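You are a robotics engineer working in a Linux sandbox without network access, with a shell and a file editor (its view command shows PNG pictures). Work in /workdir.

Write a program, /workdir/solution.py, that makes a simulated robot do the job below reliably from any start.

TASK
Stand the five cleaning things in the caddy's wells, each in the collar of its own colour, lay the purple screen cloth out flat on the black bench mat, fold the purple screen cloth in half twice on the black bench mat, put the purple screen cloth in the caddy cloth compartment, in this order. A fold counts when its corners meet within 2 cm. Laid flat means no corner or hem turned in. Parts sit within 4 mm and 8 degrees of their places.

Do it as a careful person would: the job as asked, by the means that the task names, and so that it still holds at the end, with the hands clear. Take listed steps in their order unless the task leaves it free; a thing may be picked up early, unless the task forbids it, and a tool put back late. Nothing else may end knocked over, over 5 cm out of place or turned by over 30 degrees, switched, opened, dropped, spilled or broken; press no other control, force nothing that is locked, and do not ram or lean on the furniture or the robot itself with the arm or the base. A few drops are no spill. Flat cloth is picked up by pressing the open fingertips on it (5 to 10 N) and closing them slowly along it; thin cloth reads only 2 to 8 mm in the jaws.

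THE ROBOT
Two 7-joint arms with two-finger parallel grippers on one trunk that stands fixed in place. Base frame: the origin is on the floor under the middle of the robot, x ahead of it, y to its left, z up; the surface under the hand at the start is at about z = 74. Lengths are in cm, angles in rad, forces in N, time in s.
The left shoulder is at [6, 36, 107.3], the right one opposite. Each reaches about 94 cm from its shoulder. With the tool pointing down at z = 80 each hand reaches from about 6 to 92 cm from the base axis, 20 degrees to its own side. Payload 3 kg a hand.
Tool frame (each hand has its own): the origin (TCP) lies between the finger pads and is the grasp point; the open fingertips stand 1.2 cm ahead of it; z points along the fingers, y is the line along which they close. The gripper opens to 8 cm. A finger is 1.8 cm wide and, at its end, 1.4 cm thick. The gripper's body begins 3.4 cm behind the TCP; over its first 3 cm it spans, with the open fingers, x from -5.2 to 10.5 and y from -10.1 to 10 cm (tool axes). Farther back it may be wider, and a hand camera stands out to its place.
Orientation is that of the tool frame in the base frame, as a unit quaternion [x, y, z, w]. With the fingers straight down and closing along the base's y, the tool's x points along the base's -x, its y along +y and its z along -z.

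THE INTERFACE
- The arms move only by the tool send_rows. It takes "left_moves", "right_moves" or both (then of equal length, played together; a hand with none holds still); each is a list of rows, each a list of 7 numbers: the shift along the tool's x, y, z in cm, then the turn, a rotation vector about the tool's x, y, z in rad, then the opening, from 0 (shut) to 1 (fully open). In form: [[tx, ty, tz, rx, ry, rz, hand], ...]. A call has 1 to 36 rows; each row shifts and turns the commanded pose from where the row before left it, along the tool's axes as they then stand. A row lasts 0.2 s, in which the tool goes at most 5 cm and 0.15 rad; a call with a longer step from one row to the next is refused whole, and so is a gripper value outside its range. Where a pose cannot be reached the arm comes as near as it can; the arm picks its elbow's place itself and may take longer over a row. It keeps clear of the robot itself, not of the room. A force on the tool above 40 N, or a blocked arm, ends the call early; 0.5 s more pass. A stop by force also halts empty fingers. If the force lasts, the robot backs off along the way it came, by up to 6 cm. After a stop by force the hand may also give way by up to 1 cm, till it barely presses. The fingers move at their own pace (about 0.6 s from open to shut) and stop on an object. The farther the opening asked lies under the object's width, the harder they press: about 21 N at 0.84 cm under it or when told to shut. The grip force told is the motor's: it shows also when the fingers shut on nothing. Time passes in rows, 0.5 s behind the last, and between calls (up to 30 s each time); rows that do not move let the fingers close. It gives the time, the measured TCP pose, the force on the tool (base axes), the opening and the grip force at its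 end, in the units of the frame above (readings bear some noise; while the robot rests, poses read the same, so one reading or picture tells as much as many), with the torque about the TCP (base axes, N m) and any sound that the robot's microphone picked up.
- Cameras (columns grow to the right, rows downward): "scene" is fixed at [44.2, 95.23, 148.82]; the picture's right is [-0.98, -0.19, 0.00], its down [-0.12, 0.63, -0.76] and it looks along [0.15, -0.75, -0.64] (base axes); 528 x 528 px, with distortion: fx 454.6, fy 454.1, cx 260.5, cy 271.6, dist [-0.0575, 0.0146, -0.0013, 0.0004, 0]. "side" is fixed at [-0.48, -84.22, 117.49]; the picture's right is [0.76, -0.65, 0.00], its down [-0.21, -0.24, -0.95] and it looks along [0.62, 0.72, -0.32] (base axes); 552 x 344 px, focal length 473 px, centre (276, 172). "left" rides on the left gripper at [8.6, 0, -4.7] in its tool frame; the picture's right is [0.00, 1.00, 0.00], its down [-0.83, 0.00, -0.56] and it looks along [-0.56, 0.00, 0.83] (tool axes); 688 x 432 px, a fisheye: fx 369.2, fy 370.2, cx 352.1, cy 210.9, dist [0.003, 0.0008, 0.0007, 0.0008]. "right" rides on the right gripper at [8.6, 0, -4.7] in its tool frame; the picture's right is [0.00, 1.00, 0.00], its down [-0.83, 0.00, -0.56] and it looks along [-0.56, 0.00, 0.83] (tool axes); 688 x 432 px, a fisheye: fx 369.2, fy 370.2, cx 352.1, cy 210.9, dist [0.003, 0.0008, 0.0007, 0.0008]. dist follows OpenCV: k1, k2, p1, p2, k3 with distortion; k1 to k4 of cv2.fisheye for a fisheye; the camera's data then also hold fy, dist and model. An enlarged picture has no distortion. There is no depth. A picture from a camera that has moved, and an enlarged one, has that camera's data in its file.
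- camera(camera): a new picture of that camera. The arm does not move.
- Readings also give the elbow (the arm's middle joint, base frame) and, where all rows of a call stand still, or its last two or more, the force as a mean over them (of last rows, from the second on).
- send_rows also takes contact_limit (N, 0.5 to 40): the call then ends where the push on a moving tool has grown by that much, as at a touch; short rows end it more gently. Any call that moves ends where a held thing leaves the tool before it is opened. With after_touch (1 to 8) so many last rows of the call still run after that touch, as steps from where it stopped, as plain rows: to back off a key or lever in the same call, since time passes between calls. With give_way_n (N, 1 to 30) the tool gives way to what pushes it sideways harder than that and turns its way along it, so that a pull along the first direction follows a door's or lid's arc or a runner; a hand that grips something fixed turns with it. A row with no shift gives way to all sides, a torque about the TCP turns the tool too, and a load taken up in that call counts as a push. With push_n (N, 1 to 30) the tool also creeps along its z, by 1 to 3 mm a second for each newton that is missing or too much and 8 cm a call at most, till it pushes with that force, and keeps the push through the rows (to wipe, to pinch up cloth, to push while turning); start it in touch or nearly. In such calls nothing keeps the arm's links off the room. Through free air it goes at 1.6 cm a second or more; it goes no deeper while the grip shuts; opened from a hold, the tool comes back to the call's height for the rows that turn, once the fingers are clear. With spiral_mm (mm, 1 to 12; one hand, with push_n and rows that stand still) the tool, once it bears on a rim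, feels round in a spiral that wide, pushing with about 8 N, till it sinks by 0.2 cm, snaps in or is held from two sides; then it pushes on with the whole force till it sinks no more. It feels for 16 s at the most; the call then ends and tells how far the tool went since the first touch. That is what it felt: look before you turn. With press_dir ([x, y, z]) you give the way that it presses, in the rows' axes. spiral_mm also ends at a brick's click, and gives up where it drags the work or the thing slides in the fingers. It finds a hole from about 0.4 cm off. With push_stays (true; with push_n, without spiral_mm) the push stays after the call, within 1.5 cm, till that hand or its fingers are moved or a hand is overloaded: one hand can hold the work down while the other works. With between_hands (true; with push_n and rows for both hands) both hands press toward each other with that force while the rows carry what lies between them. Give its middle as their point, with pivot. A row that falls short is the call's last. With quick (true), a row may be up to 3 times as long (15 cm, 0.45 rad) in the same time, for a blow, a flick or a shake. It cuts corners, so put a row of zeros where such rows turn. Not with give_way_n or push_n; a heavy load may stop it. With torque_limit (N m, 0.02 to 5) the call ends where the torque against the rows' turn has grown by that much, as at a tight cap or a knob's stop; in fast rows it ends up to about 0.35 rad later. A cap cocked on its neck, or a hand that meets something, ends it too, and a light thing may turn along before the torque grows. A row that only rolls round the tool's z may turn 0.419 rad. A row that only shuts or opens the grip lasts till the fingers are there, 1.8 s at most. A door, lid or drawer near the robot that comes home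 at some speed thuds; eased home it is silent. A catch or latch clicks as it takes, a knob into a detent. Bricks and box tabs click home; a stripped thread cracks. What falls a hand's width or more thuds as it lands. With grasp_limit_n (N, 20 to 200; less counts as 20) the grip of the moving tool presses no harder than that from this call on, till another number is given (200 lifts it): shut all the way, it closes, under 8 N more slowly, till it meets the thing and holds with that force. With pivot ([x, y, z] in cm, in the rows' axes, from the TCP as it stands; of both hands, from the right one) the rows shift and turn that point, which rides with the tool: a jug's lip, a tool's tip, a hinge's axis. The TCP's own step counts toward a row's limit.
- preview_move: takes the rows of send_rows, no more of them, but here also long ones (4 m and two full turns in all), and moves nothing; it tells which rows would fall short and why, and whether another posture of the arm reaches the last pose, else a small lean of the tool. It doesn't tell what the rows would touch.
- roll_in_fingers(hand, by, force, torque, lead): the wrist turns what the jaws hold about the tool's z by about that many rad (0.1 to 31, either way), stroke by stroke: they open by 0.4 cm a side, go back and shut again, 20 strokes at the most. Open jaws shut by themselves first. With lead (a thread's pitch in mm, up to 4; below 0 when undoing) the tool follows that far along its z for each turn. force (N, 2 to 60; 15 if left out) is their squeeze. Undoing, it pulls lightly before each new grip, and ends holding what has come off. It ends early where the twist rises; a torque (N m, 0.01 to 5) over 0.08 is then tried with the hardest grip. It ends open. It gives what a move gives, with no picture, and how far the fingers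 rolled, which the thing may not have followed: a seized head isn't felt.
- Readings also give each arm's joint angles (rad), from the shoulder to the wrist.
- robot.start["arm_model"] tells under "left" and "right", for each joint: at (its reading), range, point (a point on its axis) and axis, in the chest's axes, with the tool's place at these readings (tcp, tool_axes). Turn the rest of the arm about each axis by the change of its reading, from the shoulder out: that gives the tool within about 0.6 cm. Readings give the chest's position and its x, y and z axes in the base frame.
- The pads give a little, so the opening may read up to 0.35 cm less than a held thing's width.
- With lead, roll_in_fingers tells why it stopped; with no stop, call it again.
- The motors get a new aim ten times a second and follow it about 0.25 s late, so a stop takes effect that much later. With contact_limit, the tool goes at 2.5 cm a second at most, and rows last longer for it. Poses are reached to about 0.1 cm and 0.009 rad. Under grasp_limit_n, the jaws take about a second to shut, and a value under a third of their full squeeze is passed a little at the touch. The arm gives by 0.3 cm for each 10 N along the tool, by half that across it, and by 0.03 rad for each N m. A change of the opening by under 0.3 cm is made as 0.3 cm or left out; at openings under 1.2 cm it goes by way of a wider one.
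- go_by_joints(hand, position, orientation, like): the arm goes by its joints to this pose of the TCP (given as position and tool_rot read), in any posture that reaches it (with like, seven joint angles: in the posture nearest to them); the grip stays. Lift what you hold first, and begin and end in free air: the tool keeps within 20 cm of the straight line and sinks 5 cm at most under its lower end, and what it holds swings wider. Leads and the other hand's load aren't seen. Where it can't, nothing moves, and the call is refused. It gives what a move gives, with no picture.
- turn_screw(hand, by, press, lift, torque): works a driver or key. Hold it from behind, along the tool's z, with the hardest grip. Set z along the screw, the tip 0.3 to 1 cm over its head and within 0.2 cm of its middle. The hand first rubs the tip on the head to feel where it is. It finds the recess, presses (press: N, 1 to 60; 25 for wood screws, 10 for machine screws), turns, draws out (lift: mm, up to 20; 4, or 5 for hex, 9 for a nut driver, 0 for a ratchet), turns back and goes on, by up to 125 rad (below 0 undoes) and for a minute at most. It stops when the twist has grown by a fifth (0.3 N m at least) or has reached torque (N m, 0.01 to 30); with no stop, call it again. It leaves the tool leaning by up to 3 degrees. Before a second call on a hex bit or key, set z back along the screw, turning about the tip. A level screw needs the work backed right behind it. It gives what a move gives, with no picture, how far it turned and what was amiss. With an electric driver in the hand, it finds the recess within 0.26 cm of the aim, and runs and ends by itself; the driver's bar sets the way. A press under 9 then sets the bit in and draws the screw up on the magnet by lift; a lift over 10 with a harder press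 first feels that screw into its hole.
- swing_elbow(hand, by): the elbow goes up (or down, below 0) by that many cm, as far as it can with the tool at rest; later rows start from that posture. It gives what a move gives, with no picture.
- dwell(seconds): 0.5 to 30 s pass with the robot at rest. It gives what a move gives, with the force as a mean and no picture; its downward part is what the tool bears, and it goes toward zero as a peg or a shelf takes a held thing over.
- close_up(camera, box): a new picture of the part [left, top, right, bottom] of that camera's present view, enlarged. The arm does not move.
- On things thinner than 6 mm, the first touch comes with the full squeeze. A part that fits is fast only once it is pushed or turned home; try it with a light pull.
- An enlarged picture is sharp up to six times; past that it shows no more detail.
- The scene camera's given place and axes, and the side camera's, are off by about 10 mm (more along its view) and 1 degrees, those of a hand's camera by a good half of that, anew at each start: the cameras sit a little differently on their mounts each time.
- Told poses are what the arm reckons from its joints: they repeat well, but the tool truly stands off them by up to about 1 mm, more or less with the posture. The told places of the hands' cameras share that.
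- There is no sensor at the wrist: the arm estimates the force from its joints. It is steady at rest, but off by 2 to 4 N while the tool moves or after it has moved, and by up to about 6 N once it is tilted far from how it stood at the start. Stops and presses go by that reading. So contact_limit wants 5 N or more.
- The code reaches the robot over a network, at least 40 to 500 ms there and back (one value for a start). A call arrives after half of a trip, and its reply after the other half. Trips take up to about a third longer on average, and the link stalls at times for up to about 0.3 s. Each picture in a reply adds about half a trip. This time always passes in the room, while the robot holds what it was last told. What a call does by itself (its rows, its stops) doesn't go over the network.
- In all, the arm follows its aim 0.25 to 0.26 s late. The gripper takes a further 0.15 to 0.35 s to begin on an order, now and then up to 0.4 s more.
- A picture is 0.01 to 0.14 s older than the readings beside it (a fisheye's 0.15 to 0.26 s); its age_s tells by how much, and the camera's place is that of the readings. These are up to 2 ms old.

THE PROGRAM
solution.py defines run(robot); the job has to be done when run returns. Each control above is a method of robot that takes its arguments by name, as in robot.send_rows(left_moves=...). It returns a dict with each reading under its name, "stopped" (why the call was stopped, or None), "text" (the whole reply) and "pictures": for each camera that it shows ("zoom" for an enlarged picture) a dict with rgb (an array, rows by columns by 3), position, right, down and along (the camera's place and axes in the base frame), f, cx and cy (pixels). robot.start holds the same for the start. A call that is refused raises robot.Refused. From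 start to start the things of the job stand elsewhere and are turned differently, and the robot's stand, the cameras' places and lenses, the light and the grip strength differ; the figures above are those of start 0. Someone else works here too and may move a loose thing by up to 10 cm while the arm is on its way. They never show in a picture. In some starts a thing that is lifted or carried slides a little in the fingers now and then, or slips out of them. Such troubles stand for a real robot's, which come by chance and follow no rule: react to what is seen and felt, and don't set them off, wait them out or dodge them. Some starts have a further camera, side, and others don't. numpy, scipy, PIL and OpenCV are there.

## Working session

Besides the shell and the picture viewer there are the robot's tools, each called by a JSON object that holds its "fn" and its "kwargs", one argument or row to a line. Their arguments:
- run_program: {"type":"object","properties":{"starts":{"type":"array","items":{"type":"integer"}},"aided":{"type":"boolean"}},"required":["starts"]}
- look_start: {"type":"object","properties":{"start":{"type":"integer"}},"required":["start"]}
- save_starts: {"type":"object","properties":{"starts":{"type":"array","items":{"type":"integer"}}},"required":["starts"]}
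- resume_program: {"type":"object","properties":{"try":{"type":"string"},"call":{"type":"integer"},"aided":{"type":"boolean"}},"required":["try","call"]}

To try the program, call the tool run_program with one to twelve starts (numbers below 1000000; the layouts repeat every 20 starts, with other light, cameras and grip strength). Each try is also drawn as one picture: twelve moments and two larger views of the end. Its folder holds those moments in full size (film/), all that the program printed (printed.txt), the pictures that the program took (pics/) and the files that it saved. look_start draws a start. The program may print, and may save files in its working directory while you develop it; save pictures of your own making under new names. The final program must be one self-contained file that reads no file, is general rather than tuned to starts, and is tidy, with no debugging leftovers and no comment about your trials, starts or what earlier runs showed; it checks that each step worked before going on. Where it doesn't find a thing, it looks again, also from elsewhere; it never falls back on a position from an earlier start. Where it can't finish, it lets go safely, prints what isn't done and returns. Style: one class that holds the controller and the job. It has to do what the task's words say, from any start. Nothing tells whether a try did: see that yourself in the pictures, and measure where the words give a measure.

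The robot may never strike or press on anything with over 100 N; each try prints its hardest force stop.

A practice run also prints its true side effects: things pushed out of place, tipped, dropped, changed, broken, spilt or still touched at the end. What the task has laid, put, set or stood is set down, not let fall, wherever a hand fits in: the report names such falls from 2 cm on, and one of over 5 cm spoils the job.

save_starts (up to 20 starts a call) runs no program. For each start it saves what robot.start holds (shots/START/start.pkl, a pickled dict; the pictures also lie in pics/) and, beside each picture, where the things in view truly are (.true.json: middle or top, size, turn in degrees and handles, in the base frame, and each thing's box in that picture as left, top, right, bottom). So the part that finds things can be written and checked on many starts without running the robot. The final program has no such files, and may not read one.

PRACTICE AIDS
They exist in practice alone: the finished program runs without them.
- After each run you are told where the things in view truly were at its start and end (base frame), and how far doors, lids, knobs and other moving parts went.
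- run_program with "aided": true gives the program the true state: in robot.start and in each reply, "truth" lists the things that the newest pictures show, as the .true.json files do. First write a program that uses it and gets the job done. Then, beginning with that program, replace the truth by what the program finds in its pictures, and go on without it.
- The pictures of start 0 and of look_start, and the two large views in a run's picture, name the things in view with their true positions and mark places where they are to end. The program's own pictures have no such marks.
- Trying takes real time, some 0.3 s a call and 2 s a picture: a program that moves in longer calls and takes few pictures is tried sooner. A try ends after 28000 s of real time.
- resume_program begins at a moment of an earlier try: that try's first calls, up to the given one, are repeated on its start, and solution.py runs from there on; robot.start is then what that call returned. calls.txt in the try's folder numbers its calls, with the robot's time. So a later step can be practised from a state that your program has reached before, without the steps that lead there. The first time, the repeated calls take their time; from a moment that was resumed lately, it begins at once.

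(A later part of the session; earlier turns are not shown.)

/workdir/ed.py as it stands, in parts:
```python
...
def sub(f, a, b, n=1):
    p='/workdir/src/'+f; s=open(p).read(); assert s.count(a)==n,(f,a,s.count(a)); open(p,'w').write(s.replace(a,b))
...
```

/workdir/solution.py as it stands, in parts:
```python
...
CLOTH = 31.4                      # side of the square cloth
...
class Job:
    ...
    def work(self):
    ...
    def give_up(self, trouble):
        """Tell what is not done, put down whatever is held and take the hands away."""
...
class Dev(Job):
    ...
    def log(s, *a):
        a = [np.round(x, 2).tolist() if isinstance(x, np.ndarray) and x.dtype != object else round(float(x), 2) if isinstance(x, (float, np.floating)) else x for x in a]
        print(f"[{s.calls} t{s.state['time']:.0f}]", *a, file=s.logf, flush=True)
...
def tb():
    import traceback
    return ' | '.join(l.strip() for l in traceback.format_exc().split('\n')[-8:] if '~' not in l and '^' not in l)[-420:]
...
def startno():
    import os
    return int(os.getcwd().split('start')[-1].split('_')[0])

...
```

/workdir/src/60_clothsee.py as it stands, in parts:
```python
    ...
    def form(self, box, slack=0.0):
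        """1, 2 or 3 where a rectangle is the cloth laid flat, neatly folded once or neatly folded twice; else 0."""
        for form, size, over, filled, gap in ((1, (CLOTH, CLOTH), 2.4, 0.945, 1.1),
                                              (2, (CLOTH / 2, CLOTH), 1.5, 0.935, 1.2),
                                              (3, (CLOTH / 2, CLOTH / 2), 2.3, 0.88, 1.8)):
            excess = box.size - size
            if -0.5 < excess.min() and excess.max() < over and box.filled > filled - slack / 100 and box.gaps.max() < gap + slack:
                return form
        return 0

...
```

```bash
cd /workdir && cat src/80_fold.py src/90_run.py; echo ------; cat harness.py; echo -----; cat exp1.py; echo ----; cat dev.py; echo ----; cat seq.py; echo ---; cat tv2.py; cat lg.sh
```

```text
    # ------------------------------------------------------------------ folding and stowing the cloth

    def pair(self, middle, line, apart, lean=0.0, splay=(0.0, 0.0)):
        """Poses of two hands that hold a fold whose line runs from the right hand to the left one. Both lean
        their fingers by lean to the left of that line, and by splay toward each other."""
        return {h: (middle + SIDE[h] * apart / 2 * self.at_height(self.heading(line), 0.0),
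                    (line - 90 - SIDE[h] * 90, pitch, -SIDE[h] * lean)) for h, pitch in zip(HANDS, splay)}

    def tow_pair(self, pairs, step=1.5):
        self.tow(step, **{h: [pair[h] for pair in pairs] for h in HANDS})

    def withdraw(self):
        """Let go of a fold and draw the fingers out along it before they are lifted, so that they take nothing along."""
        line = self.unit(self.position("left") - self.position("right"))
        self.move(rest=3, **{h: [(None, None, 3.0 / 8)] for h in HANDS})
        self.move(step=1.0, **{h: [(self.position(h) + SIDE[h] * 3.5 * line + UP,)] for h in HANDS})
        self.lift_off(*HANDS)

    def fold_once(self, box):
        """Lift the flat cloth by the line across its middle and draw it, doubled, over the bench's edge onto the mat."""
        line = self.bearing(box.leftward)
        poses = {h: (self.side(box, SIDE[h] * box.leftward) - SIDE[h] * 2.0 * box.leftward, (line - 90 - SIDE[h] * 90, 0, 0))
                 for h in HANDS}
        self.hover(poses, 4.5)
        self.check(self.pinch(poses, 4.5), "the cloth's sides could not be pinched")
        apart, middle = self.apart(), (self.position("left") + self.position("right")) / 2
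        self.tow_pair([self.pair(self.at_height(middle, 93.0), line, apart)])
        self.draw_over_edge(apart)

    def draw_over_edge(self, apart, splay=(0.0, 0.0)):
        """Draw a hanging fold over the bench's edge onto the mat, so that its own weight keeps both halves smooth."""
        way = ((-3, 93.0, 10), (-3, 83.0, 12), (5, 77.5, 12), (9, 76.3, 22), (21.5, 76.0, 22))
        self.tow_pair([self.pair(self.spot(depth, 0, height), self.mat[2] + 90, apart, lean, splay) for depth, height, lean in way])
        self.withdraw()
        self.cloth_place = self.spot(15)[:2]

    def bare_lower_hem(self, box):
        """Ruck up the upper layer behind the open hem until a strip of the lower one is bare, as a pinch holds
        only the layer that it stands on. Returns the place for that pinch."""
        hem, line = self.side(box, -box.inward), self.bearing(box.inward)
        self.use("right")
        for ruck in self.RUCKS:
            poses = {"right": (hem + 4.1 * box.inward, (line + 90, 0, 0))}
            self.hover(poses, 4.5)
            self.touch(poses, 4.5, 5)
            self.gather(poses, 4.5, 4.5 - ruck, 5, box.inward)
            self.move(step=1.5, rest=2, right=[(self.at_height(self.position("right"), 83.0),), (self.at_height(hem + 4 * box.inward, 83.0), (line, 18))])
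            lower, upper = self.hems(self.look("right"), hem, box.inward)
            hem = hem + lower * box.inward
            if upper - lower > 1.1:
                break
        self.lift_off("right")
        return hem + 0.9 * box.inward

    RUCKS = (2.4, 2.9, 3.3)
    LEAN = 8

    def fold_again(self, box):
        """Lift the folded strip by the line across its middle and draw it, doubled again, onto the mat."""
        line = self.bearing(box.inward)
        poses = {"left": (self.side(box, box.inward) - 1.3 * box.inward, (line - 180, 10, 0)),
                 "right": (self.bare_lower_hem(box), (line, 18, 0))}
        self.hover(poses, 4.5)
        self.check(self.pinch(poses, 4.5), "the folded cloth could not be pinched")
        apart, middle = self.apart(), (self.position("left") + self.position("right")) / 2
        self.tow_pair([self.pair(self.at_height(middle, 93.0), turned, apart, 0, (10, 15)) for turned in np.linspace(line + 10, 90, 9)])
        self.draw_over_edge(apart, (10, 15))
        self.part()

    def in_compartment(self, across, height):
        return self.at_height(self.placed(self.caddy, COMPARTMENT, across), height)

    def grip_roll(self, place, lean):
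        """Pinch the packet's last fold, leaning so that one finger runs on the mat and the other stands on the cloth."""
        shape = self.overlook("left", place, 30.0)
        self.check(shape and self.form(self.rectangle(shape), 1.0) == 3, "the packet no longer lay as it was left")
        box = self.rectangle(shape)
        poses = {"left": (self.side(box, box.inward) + (lean / 15 - 0.7) * box.inward, (self.bearing(box.inward) - 90, 0, -lean))}
        self.hover(poses, 4.0)
        return self.pinch(poses, 4.0, 7, -box.inward)

    def stow(self, box):
        """Grip the packet by its last fold and trail it round, over the caddy's wall, into the compartment."""
        self.locate_caddy()
        self.check(any(self.grip_roll(box.middle, lean) for lean in (self.LEAN, 13, 5, 10)), "the packet could not be gripped")
        start, yaw = self.position("left"), self.caddy[2]
        bend = [(self.at_height(start + [ahead, aside, 0], height), (yaw + turned - 90, 0, -12))
                for ahead, aside, height, turned in ((1.5, 0, 79.0, 0), (4, 2, 80.0, 22), (5, 6, 80.5, 48), (4.5, 11, 81.0, 72))]
        run = [(self.in_compartment(across, height), (yaw, 0, -12)) for across, height in ((-14, 81.3), (-8, 82.0), (2, 79.0), (7.3, 77.0))]
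        self.tow(1.2, left=bend + run)
        self.go("left", self.in_compartment(6.5, 77.0), None, 0.2, rest=3)
        self.lift_off("left")
        self.cloth_place = self.in_compartment(0, BENCH)[:2]

    def shown(self, box, slack):
        """How many of the cloth's steps look done."""
        if self.within([*self.in_compartment(0, BENCH)[:2], self.caddy[2]], box.shape.points, 10.2).all():
            return 4 if 15.0 < box.size.min() and box.size.max() < 19.0 and box.filled > 0.85 else 0
        return self.form(box, slack) if self.within(self.mat, box.shape.points, MAT / 2 + 0.2).all() else 0

    def next_step(self, box, tried):
        """The step that follows from how the cloth lies, or None where it has to be laid out anew."""
        flat = self.form(box, 1.5) == 1
        if box.shape.points[:, 0].min() < self.spot(2.8 if flat else 0.8)[0] and tried.count(self.draw_back) < 2:
            return self.draw_back
        if flat and box.gaps.max() > (0.8, 1.1, np.inf)[tried.count(self.smooth)]:
            return self.smooth
        step = (None, self.fold_once, self.fold_again, self.stow)[self.stage]
        return step if tried.count(step) < 2 else None

    def spread(self, shape, attempt):
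        """Lay the cloth out: by a whole hem where one shows, but not at every attempt; else from the start."""
        ends = self.hem_ends(shape) if attempt % 4 != 3 and shape.area > 560 else None
        if ends:
            self.take_hem(ends)
        else:
            self.toss(shape, attempt)
            self.hold_across()
            self.hold_along()
        self.lay()

    def do_cloth(self):
        """Look at the cloth and do what follows from how it lies, until it is stowed."""
        attempts, tried, step = 0, [], None
        while True:
            box = self.rectangle(self.find_cloth(34.0 if step in (self.fold_once, self.fold_again, self.stow) else 46.0))
            shown = self.shown(box, 0.1 * max(attempts - 4, 0))
            self.stage = shown if shown <= self.stage + 1 else 0
            if self.stage == len(CLOTH_STEPS):
                return
            step = self.next_step(box, tried)
            self.check(step or attempts < 14, "the cloth did not come to lie as it should")
            try:
                if step:
                    tried.append(step)
                    step(box)
                else:
                    attempts, tried, self.stage = attempts + 1, [], 0
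                    self.spread(box.shape, attempts - 1)
            except Unfinished as trouble:
                print(f"Trying again, as {trouble}.")
                self.let_down()

    # ------------------------------------------------------------------ the job

    def work(self):
        self.survey()
        self.find_things()
        self.stock_caddy()
        self.cloth_place = self.heap[:, :2].mean(0) if len(self.heap) else None
        self.do_cloth()
        self.heap = np.zeros((0, 3))
        self.locate_caddy()
        self.stock_caddy()
        for hand in HANDS:
            self.park(hand)

    def give_up(self, trouble):
        """Tell what is not done, put down whatever is held and take the hands away."""
        undone = [f"stand the {name} in its well" for name in THINGS if name not in self.stocked] + list(CLOTH_STEPS[self.stage:])
        print(f"Stopped because {trouble}. Not done: {'; '.join(undone) or 'the last look at the caddy'}.")
        try:
            if self.held and self.holding(self.held.hand, self.held):
                self.set_down(self.held.hand, self.held)
            self.let_down()
            for hand in HANDS:
                self.park(hand)
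        except Unfinished as further:
            print(f"The hands could not be taken away: {further}.")


def run(robot):
    job = Job(robot)
    try:
        job.work()
    except Unfinished as trouble:
        job.give_up(trouble)
------

# ---- dev harness
import pickle, time, sys
class Dev(Job):
    def __init__(s, robot):
        s.logf = open('log.txt', 'w'); s.k = 0; s.calls = 0
        robot.start.setdefault('arm_model', pickle.load(open('/workdir/shots/0/start.pkl', 'rb'))['arm_model'])
        super().__init__(robot)
    def restore(s, path):
        d = pickle.load(open('/workdir/runs/' + path + '.pkl', 'rb'))
        s.mount, s.mat, s.balance, s.caddy = d['mount'], d['mat'], d['balance'], d['caddy']
        for h in HANDS:
            if s.width(h) < 0.6: s.opening[h] = 0.0
    def log(s, *a):
        a = [np.round(x, 2).tolist() if isinstance(x, np.ndarray) and x.dtype != object else round(float(x), 2) if isinstance(x, (float, np.floating)) else x for x in a]
        print(f"[{s.calls} t{s.state['time']:.0f}]", *a, file=s.logf, flush=True)
    def call(s, name, **kw):
        s.calls += 1
        if s.state['time'] > getattr(s, 'cap', 1250): raise KeyError('time cap')
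        r = super().call(name, **kw)
        if r.get('stopped') and 'as much as was asked' not in r['stopped']: s.log('STOP', r['stopped'][:130])
        odd = [l[:160] for l in r['text'].split('\n') if 'short' in l]
        if odd and name != 'preview_move': s.log('NOTE', odd)
        return r
    def look(s, camera, name=None):
        return s.keep(super().look(camera), camera, name)
    def zoom(s, camera, box, name):
        return s.keep(s.view(camera, s.call('close_up', camera=camera, box=box)['pictures']['zoom']), camera, name)
    def snap(s, name, centre=None, half=26, camera='scene'):
        if not hasattr(s, 'fixed'): s.fixed = {}
        if camera not in s.fixed: s.fixed[camera] = Job.look(s, camera)
        v = s.fixed[camera]; c = s.spot(21, 0, 78.0) if centre is None else np.array(centre, float)
        u = s.project(v, c); r = half * v.focal[0] / np.linalg.norm(c - v.origin)
        H, W = v.rgb.shape[:2]
        s.zoom(camera, [int(max(0, u[0] - r)), int(max(0, u[1] - r * .63)), int(min(W, u[0] + r)), int(min(H, u[1] + r * .63))], name)
    def keep(s, v, camera, name):
        d = dict(vars(v)); d['state'] = {k: x for k, x in s.state.items() if k not in ('pictures', 'text', 'arm_model')}
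        d['mount'] = {h: m.copy() for h, m in s.mount.items()}; d['mat'] = s.mat; d['balance'] = s.balance; d['caddy'] = s.caddy
        rgb = d.pop('rgb'); d['png'] = cv2.imencode('.png', rgb)[1]
        d['call'] = s.calls
        pickle.dump(d, open((name or f'v{s.calls:03d}_{camera}') + '.pkl', 'wb'))
        return v
    def truth(s, key):
        for t in s.state.get('truth', []):
            if key in t['name']: return t
    def cl(s, tag=''):
        t = s.truth('purple')
        if t: s.log('   cloth', tag, t['own_corners'], t.get('lies_open'), t.get('top_z')); return np.array(t['own_corners'])
    def st(s, tag=''):
        s.log(tag, *[x for h in HANDS for x in (h[0], s.position(h), s.width(h), s.force(h))])
    def pose_truth(s, name):
        t = s.truth(name)
        return t and (t['centre'], t['tilt'])
    def pick(s, hand, name, stance):
        f = s.seen[name].foot; up = s.seen[name].standing
        r = super().pick(hand, name, stance)
        s.log('PICK', hand, name[:3], 'up' if up else 'LYING', np.round(stance), f, '->', r and 'ok', 'w', s.width(hand), '' if r else s.pose_truth(name))
        return r
    def check_grip(s, hand, held, view):
        f0 = held.foot.copy(); r = super().check_grip(hand, held, view)
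        ax = s.orientation(hand); foot = s.position(hand) + ax @ held.foot; axis = ax @ held.axis
        t = s.truth(held.name); c = foot + axis * THINGS[held.name].shape[-1][0] / 2
        if not r or np.linalg.norm(held.foot - f0) > 0.4 or (t and np.linalg.norm(c - t['centre']) > 0.25):
            s.log('  grip', r, 'moved', held.foot - f0, 'axis', axis, 'centre', c, 'w', s.width(hand), s.pose_truth(held.name))
        return r
    def fit_caddy(s, view, *a):
        c = s.caddy; r = super().fit_caddy(view, *a)
        if not r or (not a and np.linalg.norm(s.well(THINGS['green polish jar']) - s.well(THINGS['green polish jar'], c)) > 0.2): s.log('  caddy', r, s.caddy)
        return r
    def lower(s, hand, held, level, step):
        r = super().lower(hand, held, level, step)
        if r > level + 0.75: s.log('  lower', level, 'reached', r, s.force(hand))
        return r
    def carry(s, hand, held, route, stance):
        r = super().carry(hand, held, route, stance)
        if not r: s.log('  CARRY LOST', held.name, s.position(hand), s.width(hand))
        return r
    def insert(s, held):
        r = super().insert(held); s.log('INSERT', held.name[:3], r); return r
    def seated(s, view, thing):
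        r = super().seated(view, thing)
        if not r: s.log('NOT SEATED', thing.hue)
        return r
    def search(s, name, near):
        if name not in s.seen: s.log('SEARCH', name[:3])
        return super().search(name, near)
    def shape_log(s, tag, sh):
        s.log(tag, 'area', round(sh.area), [(np.round(c.tip, 1).tolist(), round(c.angle), round(float(c.flaw), 1)) for c in sh.corners if c.flaw < 3.5]); s.cl()
def tb():
    import traceback
    return ' | '.join(l.strip() for l in traceback.format_exc().split('\n')[-8:] if '~' not in l and '^' not in l)[-420:]
def traced(name, after=None):
    def f(s, *a, **k):
        r = getattr(Job, name)(s, *a, **k)
        if after: after(s, r, *a)
        return r
    setattr(Dev, name, f)

def corner_error(s, tip):
    t = s.truth('purple')
    return t and round(float(np.linalg.norm(np.array(t['own_corners'])[:, :2] - tip, axis=1).min()), 1)
def brief(s):
    t = s.truth('purple')
    if not t: return ''
    c = np.array(t['own_corners']); d = np.linalg.norm(c[:, None] - c, axis=2)
    return f"open {t.get('lies_open')} top {t.get('top_z')} d {np.round(np.sort(d[np.triu_indices(4, 1)]), 1).tolist()} z {c[:, 2].max()}"
def _has(s, *hands):
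    r = Job.has_cloth(s, *hands)
    import inspect
    if inspect.stack()[1].function == 'pinch' and (not r or inspect.stack()[2].function != 'take'):
        s.log('pinch ok' if r else 'pinch FAILED', *[x for h in hands for x in (h[0], s.width(h), s.state[h + '_gripper_force'])])
    return r
Dev.has_cloth = _has
traced('trailing', lambda s, r, sh, d: s.log('  trailing', np.round(r.tip, 1).tolist(), round(r.angle), round(float(r.flaw), 1), 'dist', round(float(np.linalg.norm(r.tip - s.position('right')[:2])), 1), 'err', corner_error(s, r.tip)))
traced('stretch', lambda s, r, *a: s.log('  stretch', r, s.width('left'), s.width('right')))
def lowest(s):
    t = s.truth('purple')
    return t and np.round(np.sort(s.position('right')[2] - np.array(t['own_corners'])[:, 2])).astype(int).tolist()
def layered(s, tag, origin=None):
    # corners [outer-bottom, inner-bottom, inner-top, outer-top] as (along line, ahead, z), relative to the inner-bottom one
    t = s.truth('purple')
    if t and getattr(s, 'order', None) is not None:
        c = np.array(t['own_corners'])[s.order]
        s.log('  LAY4', tag, ' '.join('(%.1f %.1f %.1f)' % tuple(p) for p in c[[0, 2, 3]] - c[1]), 'max %.1f' % cdist(c, c).max())
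def _fold_again(s, box):
    t = s.truth('purple'); s.order = None
    if t:
        c = np.array(t['own_corners']); k = np.argsort(c[:, 1]); r, l = k[:2], k[2:]
        s.order = [*r[np.argsort(-c[r, 2])], *l[np.argsort(c[l, 2])]]; layered(s, 'strip')
    Job.fold_again(s, box); s.log('FOLD_AGAIN done')
def _withdraw(s):
    if s.apart() < 20: layered(s, 'held'); s.log('   widths', s.width('left'), s.width('right'), s.state['left_gripper_force'], s.state['right_gripper_force'])
    Job.withdraw(s)
Dev.withdraw = _withdraw
def _box(s, r, sh):
    if sh is getattr(s, 'lastshape', None): return
    s.lastshape = sh
    s.log('BOX', s.form(r), 'at', np.round(r.middle, 1), 'size', np.round(r.size, 1), 'fill', r.filled, 'gaps', np.round(r.gaps.ravel(), 1), '|', brief(s))
    if r.size.max() < 19: layered(s, 'box')
traced('rectangle', _box)
for _n in ('toss', 'hold_across', 'hold_along', 'smooth', 'take_hem', 'lay', 'draw_back', 'fold_once', 'fold_again', 'stow', 'stock_caddy'):
    traced(_n, lambda s, r, *a, _n=_n: s.log(_n.upper(), 'done'))
Dev.fold_again = _fold_again
def _check(s, condition, trouble):
    if not condition: s.log('TROUBLE', trouble)
    Job.check(condition, trouble)
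Dev.check = _check
def print(*a, **k):
    import builtins
    if 'file' in k: builtins.print(*a, **k)
def runno():
    import os
    return int(os.path.basename(os.getcwd())[:3])
def startno():
    import os
    return int(os.getcwd().split('start')[-1].split('_')[0])

def _hems(s, r, *a):
    s.log('  HEMS lower', float(r[0]), 'bare', float(r[1] - r[0])); layered(s, 'rucked')
traced('hems', _hems)
for _n in ('turn', 'set_down'):
    traced(_n, lambda s, r, hand, held, _n=_n: s.log(_n.upper(), held.name[:3], s.stance(hand), s.width(hand), s.pose_truth(held.name)))
traced('give_up', lambda s, r, t: s.log('GAVE UP', t))
-----
def run(robot):
    j = Dev(robot); n = startno(); j.cap = 1000
    j.RUCK = (1.4, 1.8, 2.2)[n % 3]; j.LEAN = (7, 11)[n // 3 % 2]; j.log('RUCK', j.RUCK, 'LEAN', j.LEAN)
    try:
        j.work(); j.log('DONE')
    except Exception as e:
        j.log(tb())
    j.log('END')
----
import sys, glob, pickle, json, time, numpy as np
def source(): return ''.join(open(f).read() for f in sorted(glob.glob('/workdir/src/*.py')))
def load():
    src=source(); open('/workdir/_job.py','w').write(src)
    import importlib, _job
    importlib.reload(_job); return _job
class Fake:
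    def __init__(s,i): s.start=pickle.load(open(f'/workdir/shots/{i}/start.pkl','rb'))
def truth0(i):
    d={}
    for f in glob.glob(f'/workdir/shots/{i}/pics/*.true.json'):
        for o in json.load(open(f))['things']: d[o['name']]=o
    return d
def build(exp):
    open('/workdir/solution.py','w').write(source().split('\ndef run(robot)')[0]+open('/workdir/harness.py').read()+'\n'+open(exp).read())
from types import SimpleNamespace
import cv2, os
from PIL import Image
def loadview(path):
    d=pickle.load(open(path,'rb'))
    if d.get('png') is not None: d['rgb']=cv2.imdecode(d['png'],cv2.IMREAD_COLOR)
    d.setdefault('gap',8.0)
    return SimpleNamespace(**d)
def runs(n=None):
    al=sorted(glob.glob('/workdir/runs/*'))
    n=n or int(os.path.basename(al[-1])[:3])
    return sorted([d for d in al if int(os.path.basename(d)[:3])==n],key=lambda d:int(d.split('start')[-1].split('_')[0]))
def showv(paths,cols=3,scale=0.7,out='/workdir/v/a.png'):
    from tools import sheet
    paths=[p for p in paths if os.path.exists(p)]
    sheet([loadview(p).rgb for p in paths],cols,out,scale,[p.split('start')[-1].replace('.pkl','') for p in paths])

def setup(J,d,first='c0'):
    """Job with calibration and white balance from a run's saved views"""
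    i=int(d.split('start')[-1].split('_')[0]); j=J.Job(Fake(i%20)); fs=sorted(glob.glob(d+'/*.pkl'),key=os.path.getmtime)
    w=loadview(fs[-1]); j.mount=w.mount; j.mat=w.mat
    if hasattr(w,'balance'): j.balance=w.balance; j.caddy=w.caddy; return j
    for h in J.HANDS:
        view=[v for v in map(loadview,fs[:2]) if v.camera==h][0]
        grid = j.at_height(j.on_mat(*np.meshgrid(np.linspace(-20, 20, 30), np.linspace(-26, 26, 30))), 74)
        pixels = j.project(view, grid); c,r = pixels[j.clear_of_fingers(view, pixels)].astype(int).T
        n = np.median(view.rgb[r,c], axis=0); j.balance[h]=n.mean()/n
    return j
def overlay(j,v,thing,foot,axis,half=50,k=4):
    u=j.project(v,j.outline(v,thing,foot,axis)); c=u.mean(0); half=max(half,0.65*np.ptp(u,axis=0).max()); k=360/(2*half)
    M=np.array([[k,0,(half-c[0])*k],[0,k,(half-c[1])*k]])
    im=cv2.warpAffine(v.rgb,M,(360,360),flags=cv2.INTER_CUBIC)
    p,n,f=j.trace(v,j.tint(v,thing),thing,foot,axis,0.3)
    for a,b,ok in zip(u,p,f):
        cv2.circle(im,tuple(((M@np.r_[a,1])*16).astype(int)),20,(255,255,255),-1,cv2.LINE_AA,4)
        if ok: cv2.circle(im,tuple(((M@np.r_[b,1])*16).astype(int)),20,(255,0,255),-1,cv2.LINE_AA,4)
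    return im
if __name__=='__main__': build(sys.argv[1])
----
import sys,re,dev
n=int(sys.argv[1])
for d in dev.runs(n):
    out=[]
    L=open(d+'/log.txt').read().split('\n')
    k=next((i for i,l in enumerate(L) if 'STOCK_CADDY' in l),-1)
    for l in L[k+1:]:
        m=re.match(r'\[(\d+) t(\d+)\]\s+(.*)',l)
        if not m: continue
        c,t,x=m.groups()
        if x.startswith('trailing'):
            g=re.search(r'\] (\d+) ([\d.]+) dist ([\d.]+) err (\S+)',x); out.append(f"{float(g[3]):.0f}/{g[4]}")
        elif x.startswith('BOX'):
            g=re.search(r'open (\S+)',x); dd=re.search(r' d \[(.*?)\]',x); 
            out.append(f"\n  {c}:B{x[4]}({g and g[1]})" + (f"d{dd[1].split(', ')[-1] if x[4]=='4' else dd[1].split(', ')[1]}" if dd and x[4] in '24' else ''))
        elif x.startswith('stretch'): out.append('s'+x.split()[1][:4])
        elif x.startswith('TROUBLE'): out.append('!'+'_'.join(x.split()[-3:]))
        elif x.startswith('pinch F'): out.append('pf')
        elif x.startswith('STOP'): out.append('STOP40' if '40 N' in x else 'LOST' if 'left the tool' in x else 'BLOCK')
        elif x.endswith('done'): out.append(x.split()[0].lower())
        elif x.startswith(('DONE','END')): out.append(x+t)
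    print(d.split('_')[-1],' '.join(out[:int(sys.argv[2]) if len(sys.argv)>2 else 999]).replace('\n  ','| '))
---
# top-down maps of views just before log lines that match a regex: tv2.py RUN regex [starts] [max] [px] [half]
from dev import *
from tools import sheet
import re
J=load(); n=int(sys.argv[1]); rx=sys.argv[2]; A=sys.argv[3:]+['-']*4
mx=int(A[1]) if A[1]!='-' else 20; k=float(A[2]) if A[2]!='-' else 5; half=float(A[3]) if A[3]!='-' else 25
ims=[];lab=[]
for d in runs(n):
    st=d.split('start')[-1]
    if A[0]!='-' and st not in A[0].split(','): continue
    fs={int(re.match(r'v(\d+)',os.path.basename(f)).group(1)):f for f in glob.glob(d+'/v[0-9]*.pkl')}
    LL=open(d+'/log.txt').read().split('\n')
    for pl,l in zip(['']+LL,LL):
        if not (re.search(rx.split('>>')[0],pl) and re.search(rx.split('>>')[1],l) if '>>' in rx else re.search(rx,l)) or len(ims)>=mx: continue
        c0=int(l[1:].split()[0]); f=fs[max(c for c in fs if c<=c0)]
        v=loadview(f); j=J.Job(Fake(0)); j.mount,j.mat,j.balance=v.mount,v.mat,v.balance
        sh=j.cloth_shape([v])
        if not sh: continue
        c=(sh.points.min(0)+sh.points.max(0))/2
        im,seen=j.from_above(v,v.rgb,c-half,c+half,1/k,74.1); im=np.ascontiguousarray(im[::-1,::-1])
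        m,_=j.from_above(v,j.coloured(v,J.PURPLE),c-half,c+half,1/k,74.1)
        m=np.percentile(im[...,2][m[::-1,::-1]>0],90); im=np.clip(im*(215/max(m,1)),0,255).astype(np.uint8)
        P=lambda p: tuple(int(round(a)) for a in ((c+half-np.array(p[:2]))*k-1)[::-1])
        for t in v.state.get('truth',[]):
            if 'purple' in t['name']:
                for p in t['own_corners']: cv2.circle(im,P(p),4,(0,255,0) if p[2]<75 else (255,255,0),1)
        mm=re.search(r'trailing \[([-\d.]+), ([-\d.]+)\]',l)
        if mm: cv2.drawMarker(im,P([float(mm.group(1)),float(mm.group(2))]),(255,0,0),0,8,1)
        cv2.drawMarker(im,P(v.state['right_position']),(0,255,255),1,8,1)
        ims.append(im); lab.append(f'{st} {c0}')
sheet(ims,max(1,min(len(ims),int(1500/(2*half*k)))),'v/a.png',1.0,lab)
#!/bin/bash
# condensed logs of a run
for d in runs/$1_*; do echo "== $d"; grep -vE "${2:-PICK.*ok|INSERT.*True|^$}" $d/log.txt | cut -c1-200 | tail -n ${3:-25}; done
```

```bash
cd /workdir && cp -r src src_ctx9 && python3 - <<'E'
from ed import *
sub('src/60_clothsee.py',"(3, (CLOTH / 2, CLOTH / 2), 2.3, 0.88, 1.8)):","(3, (CLOTH / 2, CLOTH / 2), 2.3, 0.88, (1.8, 1.8, 2.6, 1.8))):")
sub('src/60_clothsee.py',"box.gaps.max() < gap + slack:","np.all(box.gaps - slack < gap):")
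sub('src/80_fold.py',"for ruck in self.RUCKS:","for ruck in (2.4, 2.9, 3.3):")
sub('src/80_fold.py',"""    RUCKS = (2.4, 2.9, 3.3)
    LEAN = 8

""","")
sub('src/80_fold.py',"(self.LEAN, 13, 5, 10)","(8, 13, 5, 10)")
E
cat > exp1.py <<'E'
def run(robot):
    j = Dev(robot); n = startno(); j.cap = 1400
    try:
        j.work(); j.log('DONE')
    except Unfinished as e:
        j.log(tb()); j.cap = 9999; j.give_up(e)
    except Exception as e:
        j.log(tb())
    j.log('END')
E
sed -i "s/x\[4\]=='4'/x[4]=='3'/; s/x\[4\] in '24'/x[4] in '23'/" seq.py; python3 dev.py exp1.py && python3 -c "import ast;ast.parse(open('solution.py').read())"; cat ed.py
```

```text
import re
def sub(f, a, b, n=1):
    p='/workdir/src/'+f; s=open(p).read(); assert s.count(a)==n,(f,a,s.count(a)); open(p,'w').write(s.replace(a,b))
def between(f, a, b, new):
    p='/workdir/src/'+f; s=open(p).read(); i=s.index(a); k=s.index(b,i+1) if b else len(s); open(p,'w').write(s[:i]+new+s[k:])
  File "<stdin>", line 2, in <module>
  File "/workdir/ed.py", line 3, in sub
    p='/workdir/src/'+f; s=open(p).read(); assert s.count(a)==n,(f,a,s.count(a)); open(p,'w').write(s.replace(a,b))
                           ~~~~^^^
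FileNotFoundError: [Errno 2] No such file or directory: '/workdir/src/src/60_clothsee.py'
```

```bash
cd /workdir && python3 - <<'E'
from ed import *
sub('60_clothsee.py',"(3, (CLOTH / 2, CLOTH / 2), 2.3, 0.88, 1.8)):","(3, (CLOTH / 2, CLOTH / 2), 2.3, 0.88, (1.8, 1.8, 2.6, 1.8))):")
sub('60_clothsee.py',"box.gaps.max() < gap + slack:","np.all(box.gaps - slack < gap):")
sub('80_fold.py',"for ruck in self.RUCKS:","for ruck in (2.4, 2.9, 3.3):")
sub('80_fold.py',"""    RUCKS = (2.4, 2.9, 3.3)
    LEAN = 8

""","")
sub('80_fold.py',"(self.LEAN, 13, 5, 10)","(8, 13, 5, 10)")
E
python3 dev.py exp1.py && python3 -c "import ast;ast.parse(open('solution.py').read())"; grep -n "LEAN\|RUCKS" solution.py
```

```text
(no output)
```

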